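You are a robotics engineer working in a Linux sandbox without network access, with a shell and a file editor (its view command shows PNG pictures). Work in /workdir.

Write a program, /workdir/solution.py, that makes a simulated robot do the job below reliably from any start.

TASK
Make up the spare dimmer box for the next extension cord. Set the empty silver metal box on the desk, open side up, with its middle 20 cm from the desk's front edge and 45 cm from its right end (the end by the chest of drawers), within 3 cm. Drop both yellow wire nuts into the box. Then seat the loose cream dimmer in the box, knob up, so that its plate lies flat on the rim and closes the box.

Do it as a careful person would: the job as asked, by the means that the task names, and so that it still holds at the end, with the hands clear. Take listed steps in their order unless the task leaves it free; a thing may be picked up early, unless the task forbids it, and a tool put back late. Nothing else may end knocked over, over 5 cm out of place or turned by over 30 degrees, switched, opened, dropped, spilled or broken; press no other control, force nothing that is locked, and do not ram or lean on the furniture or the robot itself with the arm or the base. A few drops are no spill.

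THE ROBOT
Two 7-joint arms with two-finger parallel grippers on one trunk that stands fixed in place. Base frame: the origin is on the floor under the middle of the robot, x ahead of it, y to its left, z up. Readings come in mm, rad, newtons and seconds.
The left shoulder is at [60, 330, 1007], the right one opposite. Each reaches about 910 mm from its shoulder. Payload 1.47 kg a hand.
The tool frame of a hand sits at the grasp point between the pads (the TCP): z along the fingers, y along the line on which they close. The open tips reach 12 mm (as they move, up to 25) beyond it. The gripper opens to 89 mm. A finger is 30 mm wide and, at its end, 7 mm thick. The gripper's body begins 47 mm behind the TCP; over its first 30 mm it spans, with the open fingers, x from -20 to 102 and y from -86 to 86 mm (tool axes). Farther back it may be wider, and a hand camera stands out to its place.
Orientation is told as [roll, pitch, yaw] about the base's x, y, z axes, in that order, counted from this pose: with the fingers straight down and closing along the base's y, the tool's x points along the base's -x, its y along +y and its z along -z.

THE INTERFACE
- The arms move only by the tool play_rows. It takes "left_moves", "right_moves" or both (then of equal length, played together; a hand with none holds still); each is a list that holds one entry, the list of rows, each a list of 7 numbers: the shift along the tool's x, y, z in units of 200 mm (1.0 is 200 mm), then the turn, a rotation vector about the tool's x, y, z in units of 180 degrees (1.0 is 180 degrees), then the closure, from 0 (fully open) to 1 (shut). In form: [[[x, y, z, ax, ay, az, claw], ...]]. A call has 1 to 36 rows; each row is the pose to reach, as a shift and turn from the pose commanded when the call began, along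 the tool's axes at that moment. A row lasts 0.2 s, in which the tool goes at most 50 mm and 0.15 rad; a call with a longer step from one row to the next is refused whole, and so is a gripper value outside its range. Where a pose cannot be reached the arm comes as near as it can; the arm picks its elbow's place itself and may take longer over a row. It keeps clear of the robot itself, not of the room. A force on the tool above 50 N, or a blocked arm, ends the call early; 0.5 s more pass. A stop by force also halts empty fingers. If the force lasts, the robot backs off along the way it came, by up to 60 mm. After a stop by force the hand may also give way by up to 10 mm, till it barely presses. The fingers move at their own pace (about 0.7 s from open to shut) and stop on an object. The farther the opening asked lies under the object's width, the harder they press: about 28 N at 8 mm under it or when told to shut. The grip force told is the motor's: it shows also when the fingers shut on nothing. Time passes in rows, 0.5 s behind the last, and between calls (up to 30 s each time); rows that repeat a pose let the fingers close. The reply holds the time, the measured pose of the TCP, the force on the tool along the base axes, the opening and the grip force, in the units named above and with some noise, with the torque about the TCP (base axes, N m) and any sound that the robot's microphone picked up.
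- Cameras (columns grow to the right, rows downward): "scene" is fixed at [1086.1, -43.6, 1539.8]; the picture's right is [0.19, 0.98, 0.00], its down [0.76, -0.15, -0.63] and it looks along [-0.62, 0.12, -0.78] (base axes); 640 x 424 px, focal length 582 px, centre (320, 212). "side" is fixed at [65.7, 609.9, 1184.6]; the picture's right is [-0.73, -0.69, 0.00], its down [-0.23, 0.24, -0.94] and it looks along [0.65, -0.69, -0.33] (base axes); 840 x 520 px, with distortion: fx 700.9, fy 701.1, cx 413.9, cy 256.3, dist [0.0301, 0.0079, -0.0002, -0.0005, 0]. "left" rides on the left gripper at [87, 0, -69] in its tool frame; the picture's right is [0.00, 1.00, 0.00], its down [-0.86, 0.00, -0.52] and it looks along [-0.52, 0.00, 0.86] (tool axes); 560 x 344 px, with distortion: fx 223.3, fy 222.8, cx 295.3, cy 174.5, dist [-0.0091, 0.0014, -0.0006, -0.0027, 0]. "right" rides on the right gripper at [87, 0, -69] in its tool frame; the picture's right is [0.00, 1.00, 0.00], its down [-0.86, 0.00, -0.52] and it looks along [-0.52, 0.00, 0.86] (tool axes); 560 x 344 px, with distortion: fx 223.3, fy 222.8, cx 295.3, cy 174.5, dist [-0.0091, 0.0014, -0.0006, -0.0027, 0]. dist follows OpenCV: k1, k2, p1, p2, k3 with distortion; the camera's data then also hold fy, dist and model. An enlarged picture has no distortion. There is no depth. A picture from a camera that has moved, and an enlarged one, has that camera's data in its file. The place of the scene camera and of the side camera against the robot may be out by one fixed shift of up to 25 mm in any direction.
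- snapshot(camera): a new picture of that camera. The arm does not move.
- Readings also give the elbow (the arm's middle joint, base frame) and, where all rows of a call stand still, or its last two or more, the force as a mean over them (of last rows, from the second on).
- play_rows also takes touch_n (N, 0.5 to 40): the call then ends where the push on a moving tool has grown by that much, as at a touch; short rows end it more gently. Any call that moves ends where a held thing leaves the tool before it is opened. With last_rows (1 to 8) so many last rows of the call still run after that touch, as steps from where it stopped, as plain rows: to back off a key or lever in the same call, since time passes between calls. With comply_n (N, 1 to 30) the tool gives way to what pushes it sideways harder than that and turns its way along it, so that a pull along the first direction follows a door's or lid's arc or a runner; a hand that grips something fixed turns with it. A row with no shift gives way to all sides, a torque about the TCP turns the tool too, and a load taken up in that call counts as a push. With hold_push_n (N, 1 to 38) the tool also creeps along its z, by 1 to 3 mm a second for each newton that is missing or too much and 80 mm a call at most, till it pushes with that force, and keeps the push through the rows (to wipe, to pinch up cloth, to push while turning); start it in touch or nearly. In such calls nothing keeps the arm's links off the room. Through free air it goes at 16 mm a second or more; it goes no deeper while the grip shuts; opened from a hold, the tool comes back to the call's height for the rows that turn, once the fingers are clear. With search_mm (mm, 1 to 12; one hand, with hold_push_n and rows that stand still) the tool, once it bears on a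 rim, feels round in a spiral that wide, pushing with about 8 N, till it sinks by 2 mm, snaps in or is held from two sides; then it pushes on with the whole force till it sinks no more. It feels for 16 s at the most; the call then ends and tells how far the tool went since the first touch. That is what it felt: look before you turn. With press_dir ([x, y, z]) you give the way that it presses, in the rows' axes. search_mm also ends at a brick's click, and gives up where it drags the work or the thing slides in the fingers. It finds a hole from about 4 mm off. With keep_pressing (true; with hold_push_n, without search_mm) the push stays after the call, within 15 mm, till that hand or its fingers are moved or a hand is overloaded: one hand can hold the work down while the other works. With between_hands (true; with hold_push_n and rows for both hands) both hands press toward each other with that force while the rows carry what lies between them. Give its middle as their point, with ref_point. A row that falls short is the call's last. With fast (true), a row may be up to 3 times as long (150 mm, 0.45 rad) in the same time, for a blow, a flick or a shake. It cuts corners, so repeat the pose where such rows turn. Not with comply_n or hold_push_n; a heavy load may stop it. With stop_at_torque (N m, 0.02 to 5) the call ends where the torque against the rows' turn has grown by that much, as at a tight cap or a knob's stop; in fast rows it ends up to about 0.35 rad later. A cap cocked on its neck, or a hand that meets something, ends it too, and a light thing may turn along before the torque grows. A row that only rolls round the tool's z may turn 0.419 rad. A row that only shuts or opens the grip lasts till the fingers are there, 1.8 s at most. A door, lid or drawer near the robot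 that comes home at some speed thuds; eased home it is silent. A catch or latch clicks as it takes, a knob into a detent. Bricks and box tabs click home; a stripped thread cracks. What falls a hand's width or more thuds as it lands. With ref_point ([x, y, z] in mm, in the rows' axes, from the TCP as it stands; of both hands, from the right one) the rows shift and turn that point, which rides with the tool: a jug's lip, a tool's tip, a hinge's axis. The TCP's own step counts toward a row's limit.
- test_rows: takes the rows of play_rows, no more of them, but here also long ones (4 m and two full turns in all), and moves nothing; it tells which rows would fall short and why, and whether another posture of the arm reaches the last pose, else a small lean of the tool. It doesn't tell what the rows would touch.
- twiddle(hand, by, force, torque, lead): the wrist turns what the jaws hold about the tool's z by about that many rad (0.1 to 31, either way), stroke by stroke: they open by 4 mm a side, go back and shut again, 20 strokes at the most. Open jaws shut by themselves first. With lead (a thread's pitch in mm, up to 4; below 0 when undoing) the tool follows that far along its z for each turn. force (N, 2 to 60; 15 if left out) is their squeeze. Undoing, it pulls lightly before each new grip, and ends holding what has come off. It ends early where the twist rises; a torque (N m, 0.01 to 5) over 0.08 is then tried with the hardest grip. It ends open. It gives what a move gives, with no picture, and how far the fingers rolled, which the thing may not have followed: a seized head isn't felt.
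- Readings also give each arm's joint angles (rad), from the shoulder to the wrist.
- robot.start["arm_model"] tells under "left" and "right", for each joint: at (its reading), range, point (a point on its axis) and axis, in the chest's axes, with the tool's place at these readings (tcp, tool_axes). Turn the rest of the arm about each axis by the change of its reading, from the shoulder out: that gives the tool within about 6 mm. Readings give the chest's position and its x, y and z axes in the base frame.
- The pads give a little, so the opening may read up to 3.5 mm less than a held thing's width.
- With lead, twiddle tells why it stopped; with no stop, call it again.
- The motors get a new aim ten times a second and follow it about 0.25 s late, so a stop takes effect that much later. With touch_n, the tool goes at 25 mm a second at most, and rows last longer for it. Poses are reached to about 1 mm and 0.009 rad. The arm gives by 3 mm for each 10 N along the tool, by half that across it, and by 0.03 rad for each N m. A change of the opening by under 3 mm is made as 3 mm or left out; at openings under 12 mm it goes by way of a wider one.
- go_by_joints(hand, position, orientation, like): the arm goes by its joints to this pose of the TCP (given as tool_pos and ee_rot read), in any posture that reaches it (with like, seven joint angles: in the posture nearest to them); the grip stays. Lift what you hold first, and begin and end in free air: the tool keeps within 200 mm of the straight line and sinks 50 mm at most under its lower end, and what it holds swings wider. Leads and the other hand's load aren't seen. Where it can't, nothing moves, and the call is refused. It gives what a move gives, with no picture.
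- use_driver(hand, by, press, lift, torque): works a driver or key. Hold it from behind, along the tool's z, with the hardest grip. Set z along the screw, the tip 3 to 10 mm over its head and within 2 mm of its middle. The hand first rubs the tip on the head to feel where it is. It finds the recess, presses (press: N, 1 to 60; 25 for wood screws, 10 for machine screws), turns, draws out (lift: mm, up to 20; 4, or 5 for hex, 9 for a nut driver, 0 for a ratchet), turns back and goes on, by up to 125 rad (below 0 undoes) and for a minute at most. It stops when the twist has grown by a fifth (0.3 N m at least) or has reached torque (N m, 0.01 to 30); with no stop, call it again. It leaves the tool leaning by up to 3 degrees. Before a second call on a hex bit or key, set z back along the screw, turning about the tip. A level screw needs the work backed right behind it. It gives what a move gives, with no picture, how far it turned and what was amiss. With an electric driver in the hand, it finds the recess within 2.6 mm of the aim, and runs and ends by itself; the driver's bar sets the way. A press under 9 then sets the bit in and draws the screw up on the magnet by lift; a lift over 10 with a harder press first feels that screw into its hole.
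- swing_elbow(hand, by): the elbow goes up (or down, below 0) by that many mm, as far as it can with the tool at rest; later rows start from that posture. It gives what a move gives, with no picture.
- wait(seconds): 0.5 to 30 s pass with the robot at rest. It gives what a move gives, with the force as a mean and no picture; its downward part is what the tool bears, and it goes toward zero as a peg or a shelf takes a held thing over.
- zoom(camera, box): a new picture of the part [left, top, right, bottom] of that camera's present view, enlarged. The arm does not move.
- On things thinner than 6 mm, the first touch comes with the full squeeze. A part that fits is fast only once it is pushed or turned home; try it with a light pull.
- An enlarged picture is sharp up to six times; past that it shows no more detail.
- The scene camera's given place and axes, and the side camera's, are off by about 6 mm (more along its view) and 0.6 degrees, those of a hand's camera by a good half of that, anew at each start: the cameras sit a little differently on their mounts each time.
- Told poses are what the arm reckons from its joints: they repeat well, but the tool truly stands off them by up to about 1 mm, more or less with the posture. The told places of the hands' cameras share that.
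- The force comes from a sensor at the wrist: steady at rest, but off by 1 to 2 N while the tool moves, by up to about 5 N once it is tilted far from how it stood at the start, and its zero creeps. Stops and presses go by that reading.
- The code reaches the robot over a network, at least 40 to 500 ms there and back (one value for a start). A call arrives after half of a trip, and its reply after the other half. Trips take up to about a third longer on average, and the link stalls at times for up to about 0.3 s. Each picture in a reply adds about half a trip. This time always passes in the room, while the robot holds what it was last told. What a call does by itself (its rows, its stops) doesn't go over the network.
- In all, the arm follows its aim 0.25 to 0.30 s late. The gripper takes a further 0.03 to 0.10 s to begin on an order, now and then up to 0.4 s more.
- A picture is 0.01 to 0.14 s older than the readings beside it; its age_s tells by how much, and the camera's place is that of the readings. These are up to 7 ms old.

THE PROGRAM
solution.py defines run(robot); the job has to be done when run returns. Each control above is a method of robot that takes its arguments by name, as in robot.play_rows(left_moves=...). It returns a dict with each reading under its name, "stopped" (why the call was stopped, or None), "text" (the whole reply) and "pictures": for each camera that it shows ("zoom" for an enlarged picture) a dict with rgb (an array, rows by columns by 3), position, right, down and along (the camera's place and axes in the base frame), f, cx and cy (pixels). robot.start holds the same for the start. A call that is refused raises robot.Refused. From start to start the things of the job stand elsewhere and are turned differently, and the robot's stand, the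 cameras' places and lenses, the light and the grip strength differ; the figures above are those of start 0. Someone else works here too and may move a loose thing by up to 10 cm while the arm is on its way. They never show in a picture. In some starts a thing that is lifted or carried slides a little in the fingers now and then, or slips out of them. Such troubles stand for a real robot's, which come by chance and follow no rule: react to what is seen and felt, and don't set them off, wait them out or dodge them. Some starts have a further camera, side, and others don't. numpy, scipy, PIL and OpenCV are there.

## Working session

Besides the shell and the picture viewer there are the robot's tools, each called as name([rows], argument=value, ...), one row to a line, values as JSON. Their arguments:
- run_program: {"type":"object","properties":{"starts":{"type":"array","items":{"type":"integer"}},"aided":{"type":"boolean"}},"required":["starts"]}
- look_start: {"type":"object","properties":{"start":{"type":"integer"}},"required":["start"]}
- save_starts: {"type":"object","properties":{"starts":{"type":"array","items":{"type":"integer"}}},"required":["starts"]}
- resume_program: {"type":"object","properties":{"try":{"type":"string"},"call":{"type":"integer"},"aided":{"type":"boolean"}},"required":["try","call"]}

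Start 0 reads:
t: 0.0
left_tool_pos: [449.6, 233.1, 1034.8]
left_ee_rot: [-0.002, 0.0, 0.0]
left_force: [0.0, 0.0, 0.0]
left_ft_torque: [0.0, 0.0, 0.0]
left_opening: 88.7
left_grasp_force: 0.1
left_joint angles: [1.271, -0.436, -0.859, 2.107, -0.333, 1.342, -2.602]
left_elbow: [71.0, 430.0, 1287.0]
right_tool_pos: [430.1, -171.3, 1067.8]
right_ee_rot: [0.0, -0.002, 0.0]
right_force: [0.0, 0.0, 0.0]
right_ft_torque: [0.0, 0.0, 0.0]
right_opening: 88.7
right_grasp_force: 0.0
right_joint angles: [1.468, -0.442, -0.857, 2.009, -0.333, 1.438, -2.435]
right_elbow: [90.1, -427.9, 1287.0]
chest position: [-0.1, 0.2, 1007.1]
chest axes: [[1.0, -0.0002, 0.0], [0.0002, 1.0, 0.0], [0.0, 0.0, 1.0]]
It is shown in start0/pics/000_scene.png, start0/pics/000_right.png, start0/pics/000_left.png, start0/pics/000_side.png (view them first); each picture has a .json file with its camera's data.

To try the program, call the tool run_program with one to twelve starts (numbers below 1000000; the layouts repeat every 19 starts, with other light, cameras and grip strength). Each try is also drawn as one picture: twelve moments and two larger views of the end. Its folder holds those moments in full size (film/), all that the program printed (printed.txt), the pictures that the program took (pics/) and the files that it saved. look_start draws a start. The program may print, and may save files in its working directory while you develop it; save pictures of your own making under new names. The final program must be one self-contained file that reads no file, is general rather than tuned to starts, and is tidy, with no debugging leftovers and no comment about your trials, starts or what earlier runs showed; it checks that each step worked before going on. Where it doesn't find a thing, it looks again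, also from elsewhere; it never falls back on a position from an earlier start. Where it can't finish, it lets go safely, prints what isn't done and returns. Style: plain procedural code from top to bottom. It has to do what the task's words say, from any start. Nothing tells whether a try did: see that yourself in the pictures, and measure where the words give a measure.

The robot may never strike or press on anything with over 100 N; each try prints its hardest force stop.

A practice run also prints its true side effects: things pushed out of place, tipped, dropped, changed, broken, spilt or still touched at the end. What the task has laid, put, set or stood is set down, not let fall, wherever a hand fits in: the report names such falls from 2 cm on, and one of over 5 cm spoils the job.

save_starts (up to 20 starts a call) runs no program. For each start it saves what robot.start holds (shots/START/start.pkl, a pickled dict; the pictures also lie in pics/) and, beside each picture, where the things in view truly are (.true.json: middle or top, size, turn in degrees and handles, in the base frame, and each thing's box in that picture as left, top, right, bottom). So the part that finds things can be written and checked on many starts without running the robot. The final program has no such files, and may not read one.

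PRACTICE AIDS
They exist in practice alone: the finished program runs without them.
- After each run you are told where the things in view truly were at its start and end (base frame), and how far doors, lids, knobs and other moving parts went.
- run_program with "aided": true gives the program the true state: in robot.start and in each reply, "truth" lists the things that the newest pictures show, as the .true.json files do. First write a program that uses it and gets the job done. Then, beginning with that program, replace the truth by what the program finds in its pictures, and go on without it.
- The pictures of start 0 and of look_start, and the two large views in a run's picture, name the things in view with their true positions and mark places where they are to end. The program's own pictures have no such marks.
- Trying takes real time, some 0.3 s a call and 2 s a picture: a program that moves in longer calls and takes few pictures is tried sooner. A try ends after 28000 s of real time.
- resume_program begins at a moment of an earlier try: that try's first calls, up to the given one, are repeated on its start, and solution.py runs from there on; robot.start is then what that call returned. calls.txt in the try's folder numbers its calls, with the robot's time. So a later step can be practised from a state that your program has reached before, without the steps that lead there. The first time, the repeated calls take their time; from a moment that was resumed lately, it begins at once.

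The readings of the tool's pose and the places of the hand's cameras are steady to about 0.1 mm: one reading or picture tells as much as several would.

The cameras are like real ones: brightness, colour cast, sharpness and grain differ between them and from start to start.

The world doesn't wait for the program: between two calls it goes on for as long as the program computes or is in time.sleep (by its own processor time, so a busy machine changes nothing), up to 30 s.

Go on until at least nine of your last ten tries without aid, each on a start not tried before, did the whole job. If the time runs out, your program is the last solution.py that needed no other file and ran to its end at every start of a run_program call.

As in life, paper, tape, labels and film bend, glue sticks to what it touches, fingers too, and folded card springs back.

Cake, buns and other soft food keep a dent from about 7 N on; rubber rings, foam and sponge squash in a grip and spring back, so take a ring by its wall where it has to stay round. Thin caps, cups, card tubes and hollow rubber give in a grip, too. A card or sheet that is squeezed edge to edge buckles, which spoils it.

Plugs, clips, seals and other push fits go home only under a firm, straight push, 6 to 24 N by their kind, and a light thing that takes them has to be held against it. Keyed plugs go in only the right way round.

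```bash
cd /workdir; ls -laR . | head -50; cat start0/pics/*.json; nproc; python3 -c "import cv2, scipy, numpy; print(cv2.__version__, scipy.__version__, numpy.__version__)"; pip list 2>/dev/null
```

```text
.:
total 16
drwxr-xr-x  4 agent agent 4096 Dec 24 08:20 .
drwxr-xr-x 22 root  root  4096 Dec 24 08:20 ..
drwxr-xr-x  2 agent agent 4096 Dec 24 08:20 pics
drwxr-xr-x  3 agent agent 4096 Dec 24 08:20 start0

./pics:
total 8
drwxr-xr-x 2 agent agent 4096 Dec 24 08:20 .
drwxr-xr-x 4 agent agent 4096 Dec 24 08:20 ..

./start0:
total 12
drwxr-xr-x 3 agent agent 4096 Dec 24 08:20 .
drwxr-xr-x 4 agent agent 4096 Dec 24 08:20 ..
drwxr-xr-x 2 agent agent 4096 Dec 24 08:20 pics

./start0/pics:
total 1456
drwxr-xr-x 2 agent agent   4096 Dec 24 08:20 .
drwxr-xr-x 3 agent agent   4096 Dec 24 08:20 ..
-rw-r--r-- 1 agent agent    275 Jan  1  1970 000_left.json
-rw-r--r-- 1 agent agent 259261 Jan  1  1970 000_left.png
-rw-r--r-- 1 agent agent    275 Jan  1  1970 000_right.json
-rw-r--r-- 1 agent agent 244947 Jan  1  1970 000_right.png
-rw-r--r-- 1 agent agent    196 Jan  1  1970 000_scene.json
-rw-r--r-- 1 agent agent 390569 Jan  1  1970 000_scene.png
-rw-r--r-- 1 agent agent    274 Jan  1  1970 000_side.json
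-rw-r--r-- 1 agent agent 562161 Jan  1  1970 000_side.png
{"position": [363.2, 233.3, 1104.4], "right": [-0.0001, 1.0, -0.0031], "down": [0.8555, 0.0016, 0.5177], "along": [0.5177, -0.0027, -0.8555], "f": 223.3, "cx": 295.3, "cy": 174.5, "fy": 222.8, "dist": [-0.0091, 0.0014, -0.0006, -0.0027, 0], "model": "radial", "age_s": 0.098}{"position": [342.9, -171.7, 1136.7], "right": [0.0004, 1.0, -0.0015], "down": [0.8551, 0.0005, 0.5185], "along": [0.5185, -0.0015, -0.8551], "f": 223.3, "cx": 295.3, "cy": 174.5, "fy": 222.8, "dist": [-0.0091, 0.0014, -0.0006, -0.0027, 0], "model": "radial", "age_s": 0.087}{"position": [1086.1, -43.6, 1539.8], "right": [0.1946, 0.9809, 0.0], "down": [0.7637, -0.1515, -0.6275], "along": [-0.6155, 0.1221, -0.7786], "f": 582.5, "cx": 320.0, "cy": 212.0, "age_s": 0.103}{"position": [65.7, 609.9, 1184.6], "right": [-0.7277, -0.6859, 0.0], "down": [-0.2253, 0.239, -0.9445], "along": [0.6478, -0.6873, -0.3285], "f": 700.9, "cx": 413.9, "cy": 256.3, "fy": 701.1, "dist": [0.0301, 0.0079, -0.0002, -0.0005, 0], "model": "radial", "age_s": 0.078}2
4.12.0 1.16.1 2.3.5
```

View /workdir/start0/pics/000_scene.png

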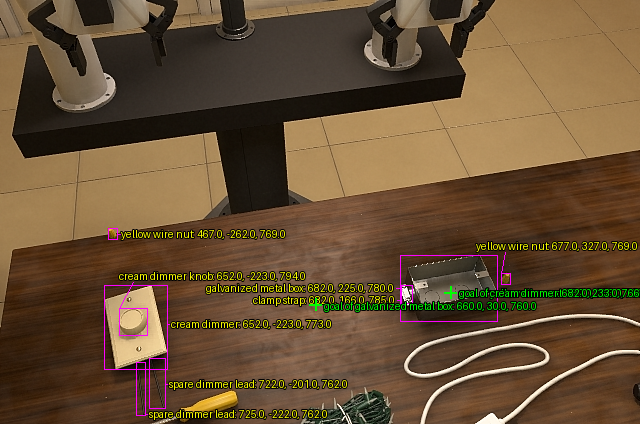

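View /workdir/start0/pics/000_right.png

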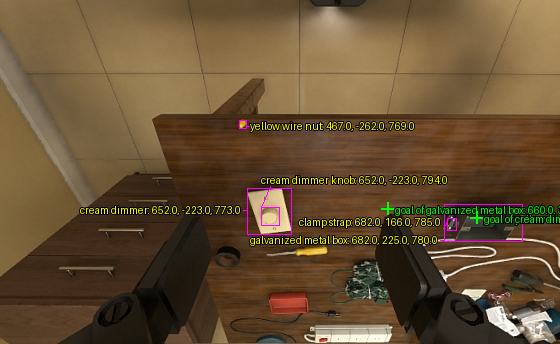

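View /workdir/start0/pics/000_left.png

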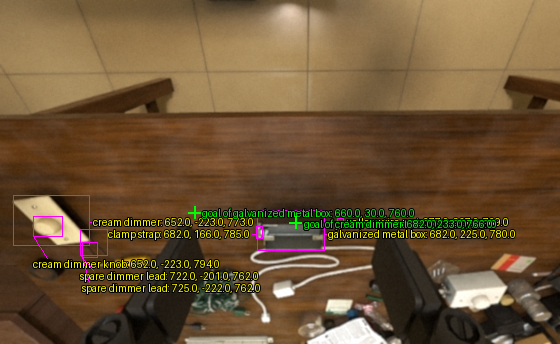

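View /workdir/start0/pics/000_side.png

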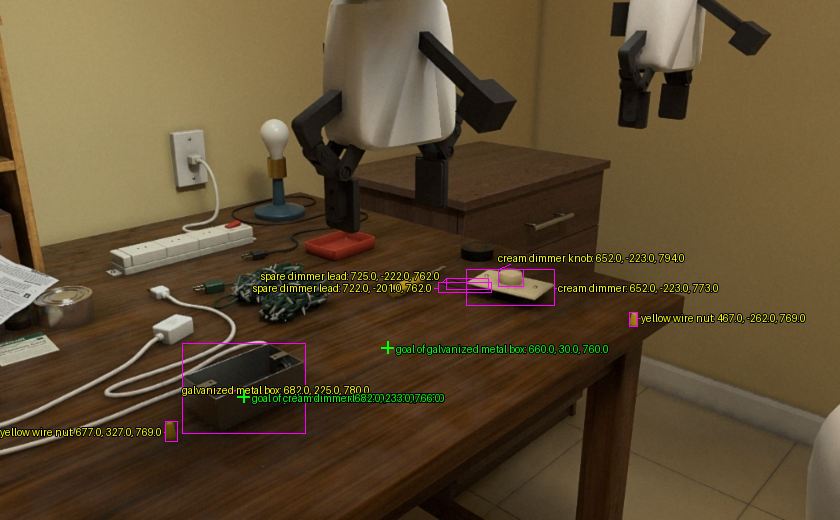

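save_starts(starts=[0,1,2,3,4,5,6,7,8,9,10,11,12,13,14,15,16,17,18,19])

```text
shots/0: start.pkl, pics/000_scene.true.json, pics/000_right.true.json, pics/000_left.true.json, pics/000_side.true.json
shots/1: start.pkl, pics/000_scene.true.json, pics/000_right.true.json, pics/000_left.true.json, pics/000_side.true.json
shots/2: start.pkl, pics/000_scene.true.json, pics/000_right.true.json, pics/000_left.true.json, pics/000_side.true.json
shots/3: start.pkl, pics/000_scene.true.json, pics/000_right.true.json, pics/000_left.true.json, pics/000_side.true.json
shots/4: start.pkl, pics/000_scene.true.json, pics/000_right.true.json, pics/000_left.true.json, pics/000_side.true.json
shots/5: start.pkl, pics/000_scene.true.json, pics/000_right.true.json, pics/000_left.true.json, pics/000_side.true.json
shots/6: start.pkl, pics/000_scene.true.json, pics/000_right.true.json, pics/000_left.true.json, pics/000_side.true.json
shots/7: start.pkl, pics/000_scene.true.json, pics/000_right.true.json, pics/000_left.true.json, pics/000_side.true.json
shots/8: start.pkl, pics/000_scene.true.json, pics/000_right.true.json, pics/000_left.true.json, pics/000_side.true.json
shots/9: start.pkl, pics/000_scene.true.json, pics/000_right.true.json, pics/000_left.true.json, pics/000_side.true.json
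shots/10: start.pkl, pics/000_scene.true.json, pics/000_right.true.json, pics/000_left.true.json, pics/000_side.true.json
shots/11: start.pkl, pics/000_scene.true.json, pics/000_right.true.json, pics/000_left.true.json, pics/000_side.true.json
shots/12: start.pkl, pics/000_scene.true.json, pics/000_right.true.json, pics/000_left.true.json, pics/000_side.true.json
shots/13: start.pkl, pics/000_scene.true.json, pics/000_right.true.json, pics/000_left.true.json, pics/000_side.true.json
shots/14: start.pkl, pics/000_scene.true.json, pics/000_right.true.json, pics/000_left.true.json, pics/000_side.true.json
shots/15: start.pkl, pics/000_scene.true.json, pics/000_right.true.json, pics/000_left.true.json, pics/000_side.true.json
shots/16: start.pkl, pics/000_scene.true.json, pics/000_right.true.json, pics/000_left.true.json, pics/000_side.true.json
shots/17: start.pkl, pics/000_scene.true.json, pics/000_right.true.json, pics/000_left.true.json, pics/000_side.true.json
shots/18: start.pkl, pics/000_scene.true.json, pics/000_right.true.json, pics/000_left.true.json, pics/000_side.true.json
shots/19: start.pkl, pics/000_scene.true.json, pics/000_right.true.json, pics/000_left.true.json, pics/000_side.true.json
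```

```bash
cd /workdir; ls shots/0 shots/0/pics; cat shots/0/pics/000_scene.true.json; echo; cat shots/0/pics/000_right.true.json; echo; python3 -c "
import pickle
s=pickle.load(open('shots/0/start.pkl','rb'))
for k,v in s.items():
    if k=='pictures':
        for c,p in v.items(): print(c,{kk:(vv if kk!='rgb' else vv.shape) for kk,vv in p.items()})
    else: print(k,repr(v))
"
```

```text
shots/0:
pics
start.pkl

shots/0/pics:
000_left.json
000_left.png
000_left.true.json
000_right.json
000_right.png
000_right.true.json
000_scene.json
000_scene.png
000_scene.true.json
000_side.json
000_side.png
000_side.true.json
{"time_s": 0.0, "things": [{"name": "galvanized metal box", "centre": [682.0, 225.0, 780.0], "size": [128.0, 68.0, 41.0], "yaw": -90.0, "tilt": 0, "foot_top_z": [760.0, 801.0], "box": [400, 255, 497, 321]}, {"name": "desk front strip", "top": [600.0, 450.0, 760.0], "size": [1600.0, 250.0], "yaw": -90.0}, {"name": "yellow wire nut", "centre": [677.0, 327.0, 769.0], "size": [11.0, 11.0, 18.0], "yaw": -146.0, "tilt": 0, "foot_top_z": [760.0, 778.0], "box": [501, 273, 510, 284]}, {"name": "yellow wire nut", "centre": [467.0, -262.0, 769.0], "size": [11.0, 11.0, 18.0], "yaw": 0.0, "tilt": 0, "foot_top_z": [760.0, 778.0], "box": [108, 228, 117, 239]}, {"name": "cream dimmer", "centre": [652.0, -223.0, 773.0], "size": [114.0, 69.0, 26.0], "yaw": -171.0, "tilt": 0, "foot_top_z": [760.0, 786.0], "box": [104, 285, 167, 369]}, {"name": "clamp strap", "centre": [682.0, 166.0, 785.0], "moves": "slides", "axis": [0.0, 0.0, -1.0], "now": 0.1, "shut_open": [2.0, 0.0], "box": [401, 285, 412, 303]}, {"name": "cream dimmer knob", "centre": [652.0, -223.0, 794.0], "handles": [[652.0, -223.0, 795.0]], "moves": "turns", "axis": [0.0, 0.0, -1.0], "pivot": [652.0, -223.0, 794.0],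 "now": 0.0, "shut_open": [0.0, 300.0], "box": [119, 308, 147, 335]}, {"name": "spare dimmer lead", "centre": [722.0, -201.0, 762.0], "corners": [[771.0, -191.0, 761.0], [771.0, -191.0, 761.0], [673.0, -212.0, 767.0], [673.0, -212.0, 767.0]], "top_z": 767.0, "box": [149, 358, 165, 408]}, {"name": "spare dimmer lead", "centre": [725.0, -222.0, 762.0], "corners": [[775.0, -217.0, 761.0], [775.0, -217.0, 761.0], [676.0, -227.0, 767.0], [676.0, -227.0, 767.0]], "top_z": 767.0, "box": [136, 362, 145, 415]}]}
{"time_s": 0.0, "things": [{"name": "galvanized metal box", "centre": [682.0, 225.0, 780.0], "size": [128.0, 68.0, 41.0], "yaw": -90.0, "tilt": 0, "foot_top_z": [760.0, 801.0], "box": [444, 204, 522, 241]}, {"name": "desk front strip", "top": [600.0, 450.0, 760.0], "size": [1600.0, 250.0], "yaw": -90.0}, {"name": "yellow wire nut", "centre": [677.0, 327.0, 769.0], "size": [11.0, 11.0, 18.0], "yaw": -146.0, "tilt": 0, "foot_top_z": [760.0, 778.0]}, {"name": "yellow wire nut", "centre": [467.0, -262.0, 769.0], "size": [11.0, 11.0, 18.0], "yaw": 0.0, "tilt": 0, "foot_top_z": [760.0, 778.0], "box": [239, 120, 246, 128]}, {"name": "cream dimmer", "centre": [652.0, -223.0, 773.0], "size": [114.0, 69.0, 26.0], "yaw": -171.0, "tilt": 0, "foot_top_z": [760.0, 786.0], "box": [247, 188, 291, 234]}, {"name": "clamp strap", "centre": [682.0, 166.0, 785.0], "moves": "slides", "axis": [0.0, 0.0, -1.0], "now": 0.1, "shut_open": [2.0, 0.0], "box": [447, 218, 456, 230]}, {"name": "cream dimmer knob", "centre": [652.0, -223.0, 794.0], "handles": [[652.0, -223.0, 795.0]], "moves": "turns", "axis": [0.0, 0.0, -1.0], "pivot": [652.0, -223.0, 794.0], "now": 0.0, "shut_open": [0.0, 300.0], "box": [261, 207, 279, 225]}, {"name": "spare dimmer lead", "centre": [722.0, -201.0, 762.0], "corners": [[771.0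, -191.0, 761.0], [771.0, -191.0, 761.0], [673.0, -212.0, 767.0], [673.0, -212.0, 767.0]], "top_z": 767.0}, {"name": "spare dimmer lead", "centre": [725.0, -222.0, 762.0], "corners": [[775.0, -217.0, 761.0], [775.0, -217.0, 761.0], [676.0, -227.0, 767.0], [676.0, -227.0, 767.0]], "top_z": 767.0}]}
stopped None
text 't: 0.0\nleft_tool_pos: [449.6, 233.1, 1034.8]\nleft_ee_rot: [-0.002, 0.0, 0.0]\nleft_force: [0.0, 0.0, 0.0]\nleft_ft_torque: [0.0, 0.0, 0.0]\nleft_opening: 88.7\nleft_grasp_force: 0.1\nleft_joint angles: [1.271, -0.436, -0.859, 2.107, -0.333, 1.342, -2.602]\nleft_elbow: [71.0, 430.0, 1287.0]\nright_tool_pos: [430.1, -171.3, 1067.8]\nright_ee_rot: [0.0, -0.002, 0.0]\nright_force: [0.0, 0.0, 0.0]\nright_ft_torque: [0.0, 0.0, 0.0]\nright_opening: 88.7\nright_grasp_force: 0.0\nright_joint angles: [1.468, -0.442, -0.857, 2.009, -0.333, 1.438, -2.435]\nright_elbow: [90.1, -427.9, 1287.0]\nchest position: [-0.1, 0.2, 1007.1]\nchest axes: [[1.0, -0.0002, 0.0], [0.0002, 1.0, 0.0], [0.0, 0.0, 1.0]]'
t 0.0
left_tool_pos [449.6, 233.1, 1034.8]
left_ee_rot [-0.002, 0.0, 0.0]
left_force [0.0, 0.0, 0.0]
left_ft_torque [0.0, 0.0, 0.0]
left_opening 88.7
left_grasp_force 0.1
left_joint angles [1.271, -0.436, -0.859, 2.107, -0.333, 1.342, -2.602]
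left_elbow [71.0, 430.0, 1287.0]
right_tool_pos [430.1, -171.3, 1067.8]
right_ee_rot [0.0, -0.002, 0.0]
right_force [0.0, 0.0, 0.0]
right_ft_torque [0.0, 0.0, 0.0]
right_opening 88.7
right_grasp_force 0.0
right_joint angles [1.468, -0.442, -0.857, 2.009, -0.333, 1.438, -2.435]
right_elbow [90.1, -427.9, 1287.0]
chest position [-0.1, 0.2, 1007.1]
chest axes [[1.0, -0.0002, 0.0], [0.0002, 1.0, 0.0], [0.0, 0.0, 1.0]]
scene {'position': array([1086.1,  -43.6, 1539.8]), 'right': array([0.1946, 0.9809, 0.    ]), 'down': array([ 0.7637, -0.1515, -0.6275]), 'along': array([-0.6155,  0.1221, -0.7786]), 'f': 582.5, 'cx': 320.0, 'cy': 212.0, 'age_s': 0.103, 'rgb': (424, 640, 3)}
right {'position': array([ 342.9, -171.7, 1136.7]), 'right': array([ 4.0e-04,  1.0e+00, -1.5e-03]), 'down': array([8.551e-01, 5.000e-04, 5.185e-01]), 'along': array([ 0.5185, -0.0015, -0.8551]), 'f': 223.3, 'cx': 295.3, 'cy': 174.5, 'fy': 222.8, 'dist': array([-0.0091,  0.0014, -0.0006, -0.0027,  0.    ]), 'model': 'radial', 'age_s': 0.087, 'rgb': (344, 560, 3)}
left {'position': array([ 363.2,  233.3, 1104.4]), 'right': array([-1.0e-04,  1.0e+00, -3.1e-03]), 'down': array([0.8555, 0.0016, 0.5177]), 'along': array([ 0.5177, -0.0027, -0.8555]), 'f': 223.3, 'cx': 295.3, 'cy': 174.5, 'fy': 222.8, 'dist': array([-0.0091,  0.0014, -0.0006, -0.0027,  0.    ]), 'model': 'radial', 'age_s': 0.098, 'rgb': (344, 560, 3)}
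side {'position': array([  65.7,  609.9, 1184.6]), 'right': array([-0.7277, -0.6859,  0.    ]), 'down': array([-0.2253,  0.239 , -0.9445]), 'along': array([ 0.6478, -0.6873, -0.3285]), 'f': 700.9, 'cx': 413.9, 'cy': 256.3, 'fy': 701.1, 'dist': array([ 0.0301,  0.0079, -0.0002, -0.0005,  0.    ]), 'model': 'radial', 'age_s': 0.078, 'rgb': (520, 840, 3)}
arm_model {'left': {'at': [1.27025, -0.43703, -0.858, 2.10679, -0.33388, 1.34286, -2.60298], 'range': [[-3.05433, 3.05433], [-2.02458, 2.05949], [-3.05433, 3.05433], [-0.05236, 3.15905], [-3.05433, 3.05433], [-1.65806, 3.10669], [-3.05433, 3.05433]], 'point': [[60.0, 330.0, 0.0], [60.0, 330.0, 0.0], [23.3, 448.5, 265.5], [70.4, 430.5, 280.0], [384.0, 272.5, 274.4], [384.0, 272.5, 274.4], [449.3, 233.3, 177.5]], 'axis': [[0.0, 0.0, -1.0], [0.9552, 0.2961, 0.0], [0.1253, -0.4043, -0.906], [0.4217, 0.8483, -0.3202], [-0.8361, 0.5005, 0.2247], [0.5134, 0.8581, -0.0008], [-0.0008, 0.0014, 1.0]], 'slides': [False, False, False, False, False, False, False], 'tcp': [449.4, 233.1, 27.7], 'tool_axes': [[-1.0, 0.0005, -0.0008], [0.0005, 1.0, -0.0014], [0.0008, -0.0014, -1.0]]}, 'right': {'at': [1.46852, -0.44157, -0.85765, 2.00905, -0.33283, 1.4385, -2.43491], 'range': [[-3.05433, 3.05433], [-2.02458, 2.05949], [-3.05433, 3.05433], [-0.05236, 3.15905], [-3.05433, 3.05433], [-1.65806, 3.10669], [-3.05433, 3.05433]], 'point': [[60.0, -330.0, 0.0], [60.0, -330.0, 0.0], [47.2, -454.6, 264.9], [89.9, -427.7, 279.6], [372.0, -220.5, 307.5], [372.0, -220.5, 307.5], [429.9, -171.1, 210.6]], 'axis': [[0.0, 0.0, 1.0], [-0.9948, 0.1022, 0.0], [-0.0437, -0.4251, 0.9041], [-0.5809, 0.747, 0.3232], [0.7545, 0.6432, -0.1305], [-0.6488, 0.7609, -0.0008], [0.0016, 0.0003, -1.0]], 'slides': [False, False, False, False, False, False, False], 'tcp': [430.2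, -171.1, 60.8], 'tool_axes': [[-1.0, 0.0006, -0.0016], [0.0006, 1.0, 0.0003], [0.0016, 0.0003, -1.0]]}}
```

```bash
cd /workdir; cat > tr.py <<'E'
import json,glob,pickle,sys
def truth(s):
    T={}
    for f in sorted(glob.glob(f'shots/{s}/pics/*.true.json')):
        for t in json.load(open(f))['things']:
            k=(t['name'],tuple(t.get('centre',t.get('top'))))
            T.setdefault(k,dict(t,cams=[]))
            if 'box' in t: T[k]['cams'].append(f.split('_')[-1].split('.')[0])
    return list(T.values())
if __name__=='__main__':
  for s in map(int,sys.argv[1:]):
    st=pickle.load(open(f'shots/{s}/start.pkl','rb'))
    print('==',s,st['left_tool_pos'],st['right_tool_pos'],st['chest position'],st['pictures']['scene']['position'],list(st['pictures']))
    for t in truth(s):
        if t['name'] in('clamp strap','cream dimmer knob'): continue
        print('   ',t['name'],t.get('centre',t.get('top')),t.get('size'),t.get('yaw'),t.get('tilt'),t.get('foot_top_z'),t.get('corners',[0,0,0])[::2] if 'corners' in t else '',t['cams'])
E
python3 tr.py $(seq 0 19)
python3 -c "
from PIL import Image
for k in range(2):
  W=Image.new('RGB',(640*3,424*3))
  for i in range(9):
    W.paste(Image.open(f'shots/{k*9+i+1}/pics/000_scene.png'),(640*(i%3),424*(i//3)))
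  W.save(f'pics/m{k}.png')
"
```

```text
== 0 [449.6, 233.1, 1034.8] [430.1, -171.3, 1067.8] [-0.1, 0.2, 1007.1] [1086.1  -43.6 1539.8] ['scene', 'right', 'left', 'side']
    galvanized metal box [682.0, 225.0, 780.0] [128.0, 68.0, 41.0] -90.0 0 [760.0, 801.0]  ['left', 'right', 'scene', 'side']
    desk front strip [600.0, 450.0, 760.0] [1600.0, 250.0] -90.0 None None  []
    yellow wire nut [677.0, 327.0, 769.0] [11.0, 11.0, 18.0] -146.0 0 [760.0, 778.0]  ['left', 'scene', 'side']
    yellow wire nut [467.0, -262.0, 769.0] [11.0, 11.0, 18.0] 0.0 0 [760.0, 778.0]  ['right', 'scene', 'side']
    cream dimmer [652.0, -223.0, 773.0] [114.0, 69.0, 26.0] -171.0 0 [760.0, 786.0]  ['left', 'right', 'scene', 'side']
    spare dimmer lead [722.0, -201.0, 762.0] None None None None [[771.0, -191.0, 761.0], [673.0, -212.0, 767.0]] ['left', 'scene', 'side']
    spare dimmer lead [725.0, -222.0, 762.0] None None None None [[775.0, -217.0, 761.0], [676.0, -227.0, 767.0]] ['left', 'scene', 'side']
== 1 [377.6, 267.0, 1089.9] [380.1, -94.6, 1116.8] [-0.1, 0.2, 1007.2] [  39.2 -839.1 1194.9] ['scene', 'right', 'left', 'side']
    galvanized metal box [570.0, 327.0, 780.0] [128.0, 68.0, 41.0] -90.0 0 [760.0, 801.0]  ['left', 'right', 'scene', 'side']
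    desk front strip [550.0, 400.0, 760.0] [1600.0, 250.0] -90.0 None None  []
    yellow wire nut [438.0, 42.0, 769.0] [11.0, 11.0, 18.0] 113.0 0 [760.0, 778.0]  ['left', 'right', 'scene', 'side']
    yellow wire nut [565.0, 98.0, 769.0] [11.0, 11.0, 18.0] -9.0 0 [760.0, 778.0]  ['left', 'right', 'scene', 'side']
    cream dimmer [635.0, -387.0, 773.0] [114.0, 69.0, 26.0] -77.0 0 [760.0, 786.0]  ['left', 'right', 'scene', 'side']
    near clamp screw [559.0, 268.0, 787.0] None None None None  ['side']
    far clamp screw [582.0, 268.0, 787.0] None None None None  ['side']
== 2 [446.5, 672.1, 1030.4] [408.5, -217.3, 1097.2] [-0.1, -0.0, 1007.0] [1290.8 -525.8 1283.8] ['scene', 'right', 'left', 'side']
    galvanized metal box [700.0, 213.0, 780.0] [128.0, 68.0, 41.0] -90.0 0 [760.0, 801.0]  ['left', 'right', 'scene', 'side']
    desk front strip [600.0, 350.0, 760.0] [1600.0, 250.0] -90.0 None None  []
    yellow wire nut [525.0, -26.0, 769.0] [11.0, 11.0, 18.0] 124.0 0 [760.0, 778.0]  ['right', 'scene', 'side']
    yellow wire nut [479.0, -7.0, 769.0] [11.0, 11.0, 18.0] -81.0 0 [760.0, 778.0]  ['right', 'scene', 'side']
    cream dimmer [620.0, -431.0, 773.0] [114.0, 69.0, 26.0] 41.0 0 [760.0, 786.0]  ['right', 'scene', 'side']
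    spare dimmer lead [558.0, -471.0, 762.0] None None None None [[597.0, -440.0, 767.0], [519.0, -502.0, 761.0]] ['right', 'scene', 'side']
== 3 [398.5, 235.0, 1048.1] [427.9, -177.1, 1049.8] [0.2, -0.1, 1007.0] [1095.6  388.2 1470.3] ['scene', 'right', 'left', 'side']
    galvanized metal box [563.0, 323.0, 780.0] [128.0, 68.0, 41.0] -90.0 0 [760.0, 801.0]  ['left', 'right', 'scene', 'side']
    desk front strip [550.0, 450.0, 760.0] [1600.0, 250.0] -90.0 None None  []
    yellow wire nut [667.0, 139.0, 769.0] [11.0, 11.0, 18.0] -48.0 0 [760.0, 778.0]  ['left', 'right', 'scene', 'side']
    yellow wire nut [447.0, -249.0, 769.0] [11.0, 11.0, 18.0] 70.0 0 [760.0, 778.0]  ['left', 'right', 'scene', 'side']
    cream dimmer [650.0, -321.0, 773.0] [114.0, 69.0, 26.0] 97.0 0 [760.0, 786.0]  ['left', 'right', 'scene', 'side']
    near clamp screw [552.0, 264.0, 787.0] None None None None  ['right']
    far clamp screw [575.0, 264.0, 787.0] None None None None  ['right']
    short screwdriver [740.0, -168.0, 769.0] [148.0, 21.0, 18.0] -82.0 0 [760.0, 778.0]  ['left', 'right', 'scene', 'side']
    spare dimmer lead [648.0, -395.0, 762.0] None None None None [[651.0, -445.0, 761.0], [645.0, -345.0, 767.0]] ['right']
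    spare dimmer lead [669.0, -392.0, 762.0] None None None None [[677.0, -442.0, 761.0], [661.0, -343.0, 767.0]] ['scene']
== 4 [419.3, 195.8, 1070.1] [364.4, -142.4, 1101.2] [-0.1, -0.1, 1007.1] [  42.4  814.4 1124.3] ['scene', 'right', 'left', 'side']
    galvanized metal box [640.0, 383.0, 780.0] [128.0, 68.0, 41.0] -90.0 0 [760.0, 801.0]  ['left', 'right', 'scene', 'side']
    desk front strip [600.0, 350.0, 760.0] [1600.0, 250.0] -90.0 None None  []
    yellow wire nut [517.0, -41.0, 769.0] [11.0, 11.0, 18.0] 115.0 0 [760.0, 778.0]  ['left', 'right', 'scene', 'side']
    yellow wire nut [504.0, -3.0, 769.0] [11.0, 11.0, 18.0] -40.0 0 [760.0, 778.0]  ['left', 'right', 'scene', 'side']
    cream dimmer [657.0, -375.0, 773.0] [114.0, 69.0, 26.0] 6.0 0 [760.0, 786.0]  ['left', 'right', 'scene', 'side']
== 5 [313.8, 639.0, 1104.0] [438.1, -148.0, 1024.8] [0.1, 0.0, 1007.0] [1230.6 -600.3 1120.5] ['scene', 'right', 'left', 'side']
    galvanized metal box [761.0, 431.0, 780.0] [128.0, 68.0, 41.0] -90.0 0 [760.0, 801.0]  ['left', 'right', 'scene', 'side']
    desk front strip [650.0, 450.0, 760.0] [1600.0, 250.0] -90.0 None None  []
    yellow wire nut [750.0, 170.0, 769.0] [11.0, 11.0, 18.0] -45.0 0 [760.0, 778.0]  ['left', 'right', 'scene', 'side']
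    yellow wire nut [578.0, -194.0, 769.0] [11.0, 11.0, 18.0] 92.0 0 [760.0, 778.0]  ['right', 'scene', 'side']
    cream dimmer [596.0, -321.0, 773.0] [114.0, 69.0, 26.0] 128.0 0 [760.0, 786.0]  ['right', 'scene', 'side']
    spare dimmer lead [632.0, -385.0, 762.0] None None None None [[661.0, -426.0, 761.0], [604.0, -344.0, 767.0]] ['right', 'scene', 'side']
    spare dimmer lead [649.0, -372.0, 762.0] None None None None [[682.0, -410.0, 761.0], [616.0, -334.0, 767.0]] ['scene', 'side']
== 6 [302.7, 648.5, 1054.9] [383.8, -75.8, 1068.3] [-0.0, -0.2, 1007.0] [ 962.4  813.8 1473.5] ['scene', 'right', 'left', 'side']
    galvanized metal box [705.0, 344.0, 780.0] [128.0, 68.0, 41.0] -90.0 0 [760.0, 801.0]  ['right', 'scene', 'side']
    desk front strip [600.0, 350.0, 760.0] [1600.0, 250.0] -90.0 None None  []
    yellow wire nut [502.0, 261.0, 769.0] [11.0, 11.0, 18.0] 18.0 0 [760.0, 778.0]  ['left', 'right', 'scene', 'side']
    yellow wire nut [550.0, -39.0, 769.0] [11.0, 11.0, 18.0] 43.0 0 [760.0, 778.0]  ['right', 'scene', 'side']
    cream dimmer [604.0, -220.0, 773.0] [114.0, 69.0, 26.0] -41.0 0 [760.0, 786.0]  ['right', 'scene', 'side']
    spare dimmer lead [542.0, -181.0, 762.0] None None None None [[581.0, -211.0, 767.0], [502.0, -150.0, 761.0]] ['right', 'scene', 'side']
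    spare dimmer lead [556.0, -165.0, 762.0] None None None None [[592.0, -199.0, 767.0], [519.0, -130.0, 761.0]] ['right', 'scene', 'side']
    first plate screw [635.0, -247.0, 786.0] None None None None  ['side']
== 7 [323.4, 631.1, 1026.0] [382.2, -86.6, 1081.1] [0.0, 0.0, 1007.0] [1203.5 -450.3 1165.8] ['scene', 'right', 'left', 'side']
    galvanized metal box [715.0, 261.0, 780.0] [128.0, 68.0, 41.0] -90.0 0 [760.0, 801.0]  ['left', 'right', 'scene', 'side']
    desk front strip [600.0, 400.0, 760.0] [1600.0, 250.0] -90.0 None None  []
    yellow wire nut [615.0, 271.0, 769.0] [11.0, 11.0, 18.0] -170.0 0 [760.0, 778.0]  ['left', 'right', 'scene', 'side']
    yellow wire nut [473.0, -132.0, 769.0] [11.0, 11.0, 18.0] -106.0 0 [760.0, 778.0]  ['right', 'scene', 'side']
    cream dimmer [563.0, -267.0, 773.0] [114.0, 69.0, 26.0] 180.0 0 [760.0, 786.0]  ['right', 'scene', 'side']
    spare dimmer lead [636.0, -257.0, 762.0] None None None None [[686.0, -255.0, 761.0], [586.0, -259.0, 767.0]] ['scene', 'side']
    spare dimmer lead [636.0, -278.0, 762.0] None None None None [[686.0, -281.0, 761.0], [586.0, -275.0, 767.0]] ['scene', 'side']
== 8 [395.3, 241.5, 1083.4] [439.7, -144.0, 1056.4] [-0.0, 0.0, 1007.1] [ 867.9  705.5 1431.1] ['scene', 'right', 'left', 'side']
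    galvanized metal box [655.0, 365.0, 780.0] [128.0, 68.0, 41.0] -90.0 0 [760.0, 801.0]  ['left', 'right', 'scene', 'side']
    desk front strip [600.0, 350.0, 760.0] [1600.0, 250.0] -90.0 None None  []
    yellow wire nut [493.0, 258.0, 769.0] [11.0, 11.0, 18.0] 133.0 0 [760.0, 778.0]  ['left', 'right', 'scene', 'side']
    yellow wire nut [470.0, -170.0, 769.0] [11.0, 11.0, 18.0] 26.0 0 [760.0, 778.0]  ['left', 'right', 'scene', 'side']
    cream dimmer [669.0, -278.0, 773.0] [114.0, 69.0, 26.0] -4.0 0 [760.0, 786.0]  ['left', 'right', 'scene', 'side']
    spare dimmer lead [597.0, -263.0, 762.0] None None None None [[646.0, -269.0, 767.0], [547.0, -258.0, 761.0]] ['left', 'right', 'scene', 'side']
    spare dimmer lead [596.0, -284.0, 762.0] None None None None [[645.0, -285.0, 767.0], [545.0, -284.0, 761.0]] ['left', 'right', 'side']
== 9 [357.5, 159.8, 1110.1] [427.2, -177.8, 1032.6] [0.0, -0.1, 1007.0] [1016.3  268.6 1487.1] ['scene', 'right', 'left', 'side']
    galvanized metal box [657.0, 190.0, 780.0] [128.0, 68.0, 41.0] -90.0 0 [760.0, 801.0]  ['left', 'right', 'scene', 'side']
    desk front strip [600.0, 400.0, 760.0] [1600.0, 250.0] -90.0 None None  []
    yellow wire nut [522.0, 144.0, 769.0] [11.0, 11.0, 18.0] 19.0 0 [760.0, 778.0]  ['left', 'right', 'scene', 'side']
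    yellow wire nut [472.0, -330.0, 769.0] [11.0, 11.0, 18.0] -7.0 0 [760.0, 778.0]  ['left', 'right', 'scene', 'side']
    cream dimmer [582.0, -389.0, 773.0] [114.0, 69.0, 26.0] -27.0 0 [760.0, 786.0]  ['left', 'right', 'scene', 'side']
    spare dimmer lead [522.0, -347.0, 762.0] None None None None [[565.0, -372.0, 767.0], [478.0, -322.0, 761.0]] ['left', 'right', 'scene', 'side']
    second plate screw [545.0, -370.0, 786.0] None None None None  ['side']
    spare dimmer lead [512.0, -365.0, 762.0] None None None None [[558.0, -386.0, 767.0], [466.0, -345.0, 761.0]] ['left', 'right', 'scene', 'side']
    first plate screw [619.0, -408.0, 786.0] None None None None  ['side']
    near clamp screw [646.0, 131.0, 787.0] None None None None  ['side']
    short screwdriver [790.0, -218.0, 769.0] [148.0, 21.0, 18.0] -82.0 0 [760.0, 778.0]  ['left', 'right', 'scene', 'side']
    far clamp screw [669.0, 131.0, 787.0] None None None None  ['side']
== 10 [336.4, 620.0, 1042.3] [359.4, -155.2, 1100.9] [0.0, 0.1, 1007.0] [1197.3 -412.3 1190. ] ['scene', 'right', 'left', 'side']
    galvanized metal box [696.0, 219.0, 780.0] [128.0, 68.0, 41.0] -90.0 0 [760.0, 801.0]  ['left', 'right', 'scene', 'side']
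    desk front strip [650.0, 400.0, 760.0] [1600.0, 250.0] -90.0 None None  []
    yellow wire nut [557.0, -38.0, 769.0] [11.0, 11.0, 18.0] -142.0 0 [760.0, 778.0]  ['right', 'scene', 'side']
    yellow wire nut [611.0, 64.0, 769.0] [11.0, 11.0, 18.0] 147.0 0 [760.0, 778.0]  ['left', 'right', 'scene', 'side']
    cream dimmer [601.0, -225.0, 773.0] [114.0, 69.0, 26.0] 112.0 0 [760.0, 786.0]  ['right', 'scene', 'side']
    first plate screw [585.0, -187.0, 786.0] None None None None  ['side']
    second plate screw [617.0, -263.0, 786.0] None None None None  ['side']
    spare dimmer lead [619.0, -296.0, 762.0] None None None None [[635.0, -344.0, 761.0], [602.0, -249.0, 767.0]] ['right', 'scene', 'side']
== 11 [451.0, 239.0, 1059.7] [437.5, -149.6, 1017.0] [0.1, 0.2, 1006.9] [1102.5  246.  1528.7] ['scene', 'right', 'left', 'side']
    galvanized metal box [619.0, 401.0, 780.0] [128.0, 68.0, 41.0] -90.0 0 [760.0, 801.0]  ['left', 'right', 'scene', 'side']
    desk front strip [600.0, 450.0, 760.0] [1600.0, 250.0] -90.0 None None  []
    yellow wire nut [644.0, 202.0, 769.0] [11.0, 11.0, 18.0] 49.0 0 [760.0, 778.0]  ['left', 'right', 'scene', 'side']
    yellow wire nut [700.0, -231.0, 769.0] [11.0, 11.0, 18.0] 54.0 0 [760.0, 778.0]  ['left', 'right', 'scene', 'side']
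    cream dimmer [515.0, -204.0, 773.0] [114.0, 69.0, 26.0] 111.0 0 [760.0, 786.0]  ['left', 'right', 'scene', 'side']
    first plate screw [500.0, -165.0, 786.0] None None None None  ['side']
    second plate screw [530.0, -243.0, 786.0] None None None None  ['side']
    spare dimmer lead [531.0, -276.0, 762.0] None None None None [[546.0, -324.0, 761.0], [516.0, -228.0, 767.0]] ['right', 'scene', 'side']
    spare dimmer lead [551.0, -268.0, 762.0] None None None None [[571.0, -314.0, 761.0], [531.0, -223.0, 767.0]] ['left', 'right', 'scene', 'side']
    near clamp screw [608.0, 342.0, 787.0] None None None None  ['right', 'side']
    far clamp screw [631.0, 342.0, 787.0] None None None None  ['right', 'side']
    short screwdriver [790.0, -168.0, 769.0] [148.0, 21.0, 18.0] -82.0 0 [760.0, 778.0]  ['left', 'right', 'scene', 'side']
== 12 [377.1, 267.6, 1117.0] [379.1, -97.6, 1110.7] [-0.1, -0.1, 1006.8] [ 637.3  -19.4 1763.3] ['scene', 'right', 'left', 'side']
    galvanized metal box [743.0, 233.0, 780.0] [128.0, 68.0, 41.0] -90.0 0 [760.0, 801.0]  ['left', 'right', 'scene', 'side']
    desk front strip [650.0, 450.0, 760.0] [1600.0, 250.0] -90.0 None None  []
    yellow wire nut [712.0, 131.0, 769.0] [11.0, 11.0, 18.0] 157.0 0 [760.0, 778.0]  ['left', 'scene', 'side']
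    yellow wire nut [517.0, 102.0, 769.0] [11.0, 11.0, 18.0] -131.0 0 [760.0, 778.0]  ['left', 'right', 'scene', 'side']
    cream dimmer [738.0, -233.0, 773.0] [114.0, 69.0, 26.0] 103.0 0 [760.0, 786.0]  ['left', 'right', 'scene', 'side']
== 13 [408.1, 218.3, 1049.8] [495.5, -110.4, 1012.4] [-0.0, 0.0, 1006.9] [ 961.6  337.1 1549.1] ['scene', 'right', 'left', 'side']
    galvanized metal box [722.0, 193.0, 780.0] [128.0, 68.0, 41.0] -90.0 0 [760.0, 801.0]  ['left', 'right', 'scene', 'side']
    desk front strip [650.0, 400.0, 760.0] [1600.0, 250.0] -90.0 None None  []
    yellow wire nut [698.0, 293.0, 769.0] [11.0, 11.0, 18.0] -1.0 0 [760.0, 778.0]  ['left', 'right', 'scene', 'side']
    yellow wire nut [736.0, 91.0, 769.0] [11.0, 11.0, 18.0] 24.0 0 [760.0, 778.0]  ['left', 'scene', 'side']
    cream dimmer [571.0, -285.0, 773.0] [114.0, 69.0, 26.0] 126.0 0 [760.0, 786.0]  ['left', 'right', 'scene', 'side']
    first plate screw [547.0, -251.0, 786.0] None None None None  ['side']
    second plate screw [595.0, -319.0, 786.0] None None None None  ['side']
    spare dimmer lead [622.0, -338.0, 762.0] None None None None [[654.0, -377.0, 761.0], [591.0, -299.0, 767.0]] ['right', 'scene', 'side']
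    spare dimmer lead [605.0, -350.0, 762.0] None None None None [[632.0, -392.0, 761.0], [578.0, -308.0, 767.0]] ['right', 'scene', 'side']
    near clamp screw [711.0, 134.0, 787.0] None None None None  ['side']
    far clamp screw [734.0, 134.0, 787.0] None None None None  ['side']
    short screwdriver [840.0, -218.0, 769.0] [148.0, 21.0, 18.0] -82.0 0 [760.0, 778.0]  ['left', 'right', 'scene', 'side']
== 14 [411.6, 211.8, 1076.3] [434.0, -161.4, 1069.8] [0.1, 0.1, 1007.1] [1040.5 -250.6 1479. ] ['scene', 'right', 'left', 'side']
    galvanized metal box [682.0, 276.0, 780.0] [128.0, 68.0, 41.0] -90.0 0 [760.0, 801.0]  ['left', 'right', 'scene', 'side']
    desk front strip [650.0, 450.0, 760.0] [1600.0, 250.0] -90.0 None None  []
    yellow wire nut [517.0, 4.0, 769.0] [11.0, 11.0, 18.0] -110.0 0 [760.0, 778.0]  ['left', 'right', 'scene', 'side']
    yellow wire nut [561.0, -48.0, 769.0] [11.0, 11.0, 18.0] 101.0 0 [760.0, 778.0]  ['left', 'right', 'scene', 'side']
    cream dimmer [623.0, -227.0, 773.0] [114.0, 69.0, 26.0] 87.0 0 [760.0, 786.0]  ['left', 'right', 'scene', 'side']
    spare dimmer lead [609.0, -299.0, 762.0] None None None None [[614.0, -250.0, 767.0], [604.0, -349.0, 761.0]] ['left', 'right', 'scene']
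    spare dimmer lead [630.0, -300.0, 762.0] None None None None [[630.0, -351.0, 761.0], [630.0, -250.0, 767.0]] ['left', 'right', 'scene']
== 15 [367.4, 135.4, 1113.4] [365.3, -141.0, 1085.2] [0.1, 0.1, 1006.9] [ 724.8   -8.8 1711.4] ['scene', 'right', 'left', 'side']
    galvanized metal box [560.0, 126.0, 780.0] [128.0, 68.0, 41.0] -90.0 0 [760.0, 801.0]  ['left', 'right', 'scene', 'side']
    desk front strip [550.0, 350.0, 760.0] [1600.0, 250.0] -90.0 None None  []
    yellow wire nut [672.0, 145.0, 769.0] [11.0, 11.0, 18.0] -64.0 0 [760.0, 778.0]  ['left', 'scene', 'side']
    yellow wire nut [479.0, -195.0, 769.0] [11.0, 11.0, 18.0] 135.0 0 [760.0, 778.0]  ['left', 'right', 'scene', 'side']
    cream dimmer [590.0, -359.0, 773.0] [114.0, 69.0, 26.0] -39.0 0 [760.0, 786.0]  ['left', 'right', 'scene', 'side']
    near clamp screw [549.0, 67.0, 787.0] None None None None  ['side']
    far clamp screw [572.0, 67.0, 787.0] None None None None  ['side']
    spare dimmer lead [540.0, -305.0, 762.0] None None None None [[577.0, -338.0, 767.0], [502.0, -272.0, 761.0]] ['left', 'right', 'scene', 'side']
    spare dimmer lead [527.0, -322.0, 762.0] None None None None [[567.0, -351.0, 767.0], [486.0, -292.0, 761.0]] ['left', 'right', 'scene', 'side']
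== 16 [306.6, 645.1, 1075.2] [442.1, -136.9, 1060.3] [0.1, -0.0, 1007.1] [ 911.7 -619.1 1097.3] ['scene', 'right', 'left', 'side']
    galvanized metal box [736.0, 269.0, 780.0] [128.0, 68.0, 41.0] -90.0 0 [760.0, 801.0]  ['left', 'right', 'scene', 'side']
    desk front strip [650.0, 450.0, 760.0] [1600.0, 250.0] -90.0 None None  []
    yellow wire nut [558.0, 4.0, 769.0] [11.0, 11.0, 18.0] -27.0 0 [760.0, 778.0]  ['left', 'right', 'scene', 'side']
    yellow wire nut [519.0, 182.0, 769.0] [11.0, 11.0, 18.0] -38.0 0 [760.0, 778.0]  ['left', 'right', 'scene', 'side']
    cream dimmer [618.0, -153.0, 773.0] [114.0, 69.0, 26.0] 43.0 0 [760.0, 786.0]  ['right', 'scene', 'side']
    second plate screw [588.0, -181.0, 786.0] None None None None  ['side']
    spare dimmer lead [558.0, -195.0, 762.0] None None None None [[596.0, -163.0, 767.0], [519.0, -227.0, 761.0]] ['right', 'scene', 'side']
    spare dimmer lead [572.0, -210.0, 762.0] None None None None [[607.0, -174.0, 767.0], [537.0, -246.0, 761.0]] ['right', 'scene', 'side']
    first plate screw [648.0, -125.0, 786.0] None None None None  ['side']
== 17 [382.4, 260.2, 1067.2] [517.3, -76.8, 1095.0] [-0.1, -0.1, 1007.0] [1110.8  429.6 1246.8] ['scene', 'right', 'left', 'side']
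    galvanized metal box [600.0, 311.0, 780.0] [128.0, 68.0, 41.0] -90.0 0 [760.0, 801.0]  ['left', 'right', 'scene', 'side']
    desk front strip [550.0, 450.0, 760.0] [1600.0, 250.0] -90.0 None None  []
    yellow wire nut [430.0, 142.0, 769.0] [11.0, 11.0, 18.0] -107.0 0 [760.0, 778.0]  ['left', 'right', 'scene', 'side']
    yellow wire nut [488.0, -15.0, 769.0] [11.0, 11.0, 18.0] -142.0 0 [760.0, 778.0]  ['left', 'right', 'scene', 'side']
    cream dimmer [575.0, -228.0, 773.0] [114.0, 69.0, 26.0] -15.0 0 [760.0, 786.0]  ['left', 'right', 'scene', 'side']
    near clamp screw [589.0, 252.0, 787.0] None None None None  ['scene']
    spare dimmer lead [507.0, -199.0, 762.0] None None None None [[555.0, -214.0, 767.0], [460.0, -183.0, 761.0]] ['left', 'right', 'scene', 'side']
    far clamp screw [612.0, 252.0, 787.0] None None None None  ['right', 'scene']
    spare dimmer lead [502.0, -219.0, 762.0] None None None None [[551.0, -230.0, 767.0], [453.0, -208.0, 761.0]] ['left', 'right', 'scene', 'side']
    short screwdriver [740.0, -168.0, 769.0] [148.0, 21.0, 18.0] -82.0 0 [760.0, 778.0]  ['left', 'right', 'scene', 'side']
    string light bundle [796.0, 38.0, 782.0] [124.0, 61.0, 44.0] -78.0 0 [760.0, 804.0]  ['left', 'right', 'scene', 'side']
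== 18 [478.3, 392.0, 1055.4] [377.2, -104.9, 1072.6] [-0.0, 0.1, 1007.0] [ 960.6  -98.6 1566.5] ['scene', 'right', 'left', 'side']
    galvanized metal box [680.0, 352.0, 780.0] [128.0, 68.0, 41.0] -90.0 0 [760.0, 801.0]  ['left', 'right', 'scene', 'side']
    desk front strip [650.0, 400.0, 760.0] [1600.0, 250.0] -90.0 None None  []
    yellow wire nut [530.0, 115.0, 769.0] [11.0, 11.0, 18.0] -45.0 0 [760.0, 778.0]  ['left', 'right', 'scene', 'side']
    yellow wire nut [645.0, 71.0, 769.0] [11.0, 11.0, 18.0] -61.0 0 [760.0, 778.0]  ['left', 'right', 'scene', 'side']
    cream dimmer [569.0, -149.0, 773.0] [114.0, 69.0, 26.0] -96.0 0 [760.0, 786.0]  ['left', 'right', 'scene', 'side']
    spare dimmer lead [566.0, -76.0, 762.0] None None None None [[568.0, -25.0, 761.0], [563.0, -125.0, 767.0]] ['left', 'right', 'scene', 'side']
    spare dimmer lead [587.0, -78.0, 762.0] None None None None [[594.0, -28.0, 761.0], [579.0, -127.0, 767.0]] ['left', 'right', 'scene', 'side']
== 19 [424.9, 251.2, 1103.1] [375.9, -109.5, 1091.1] [-0.0, 0.0, 1007.0] [1147.   -43.1 1472.7] ['scene', 'right', 'left', 'side']
    galvanized metal box [682.0, 225.0, 780.0] [128.0, 68.0, 41.0] -90.0 0 [760.0, 801.0]  ['left', 'right', 'scene', 'side']
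    desk front strip [600.0, 450.0, 760.0] [1600.0, 250.0] -90.0 None None  []
    yellow wire nut [677.0, 327.0, 769.0] [11.0, 11.0, 18.0] -146.0 0 [760.0, 778.0]  ['left', 'right', 'scene', 'side']
    yellow wire nut [467.0, -262.0, 769.0] [11.0, 11.0, 18.0] 0.0 0 [760.0, 778.0]  ['left', 'right', 'scene', 'side']
    cream dimmer [652.0, -223.0, 773.0] [114.0, 69.0, 26.0] -171.0 0 [760.0, 786.0]  ['left', 'right', 'scene', 'side']
```

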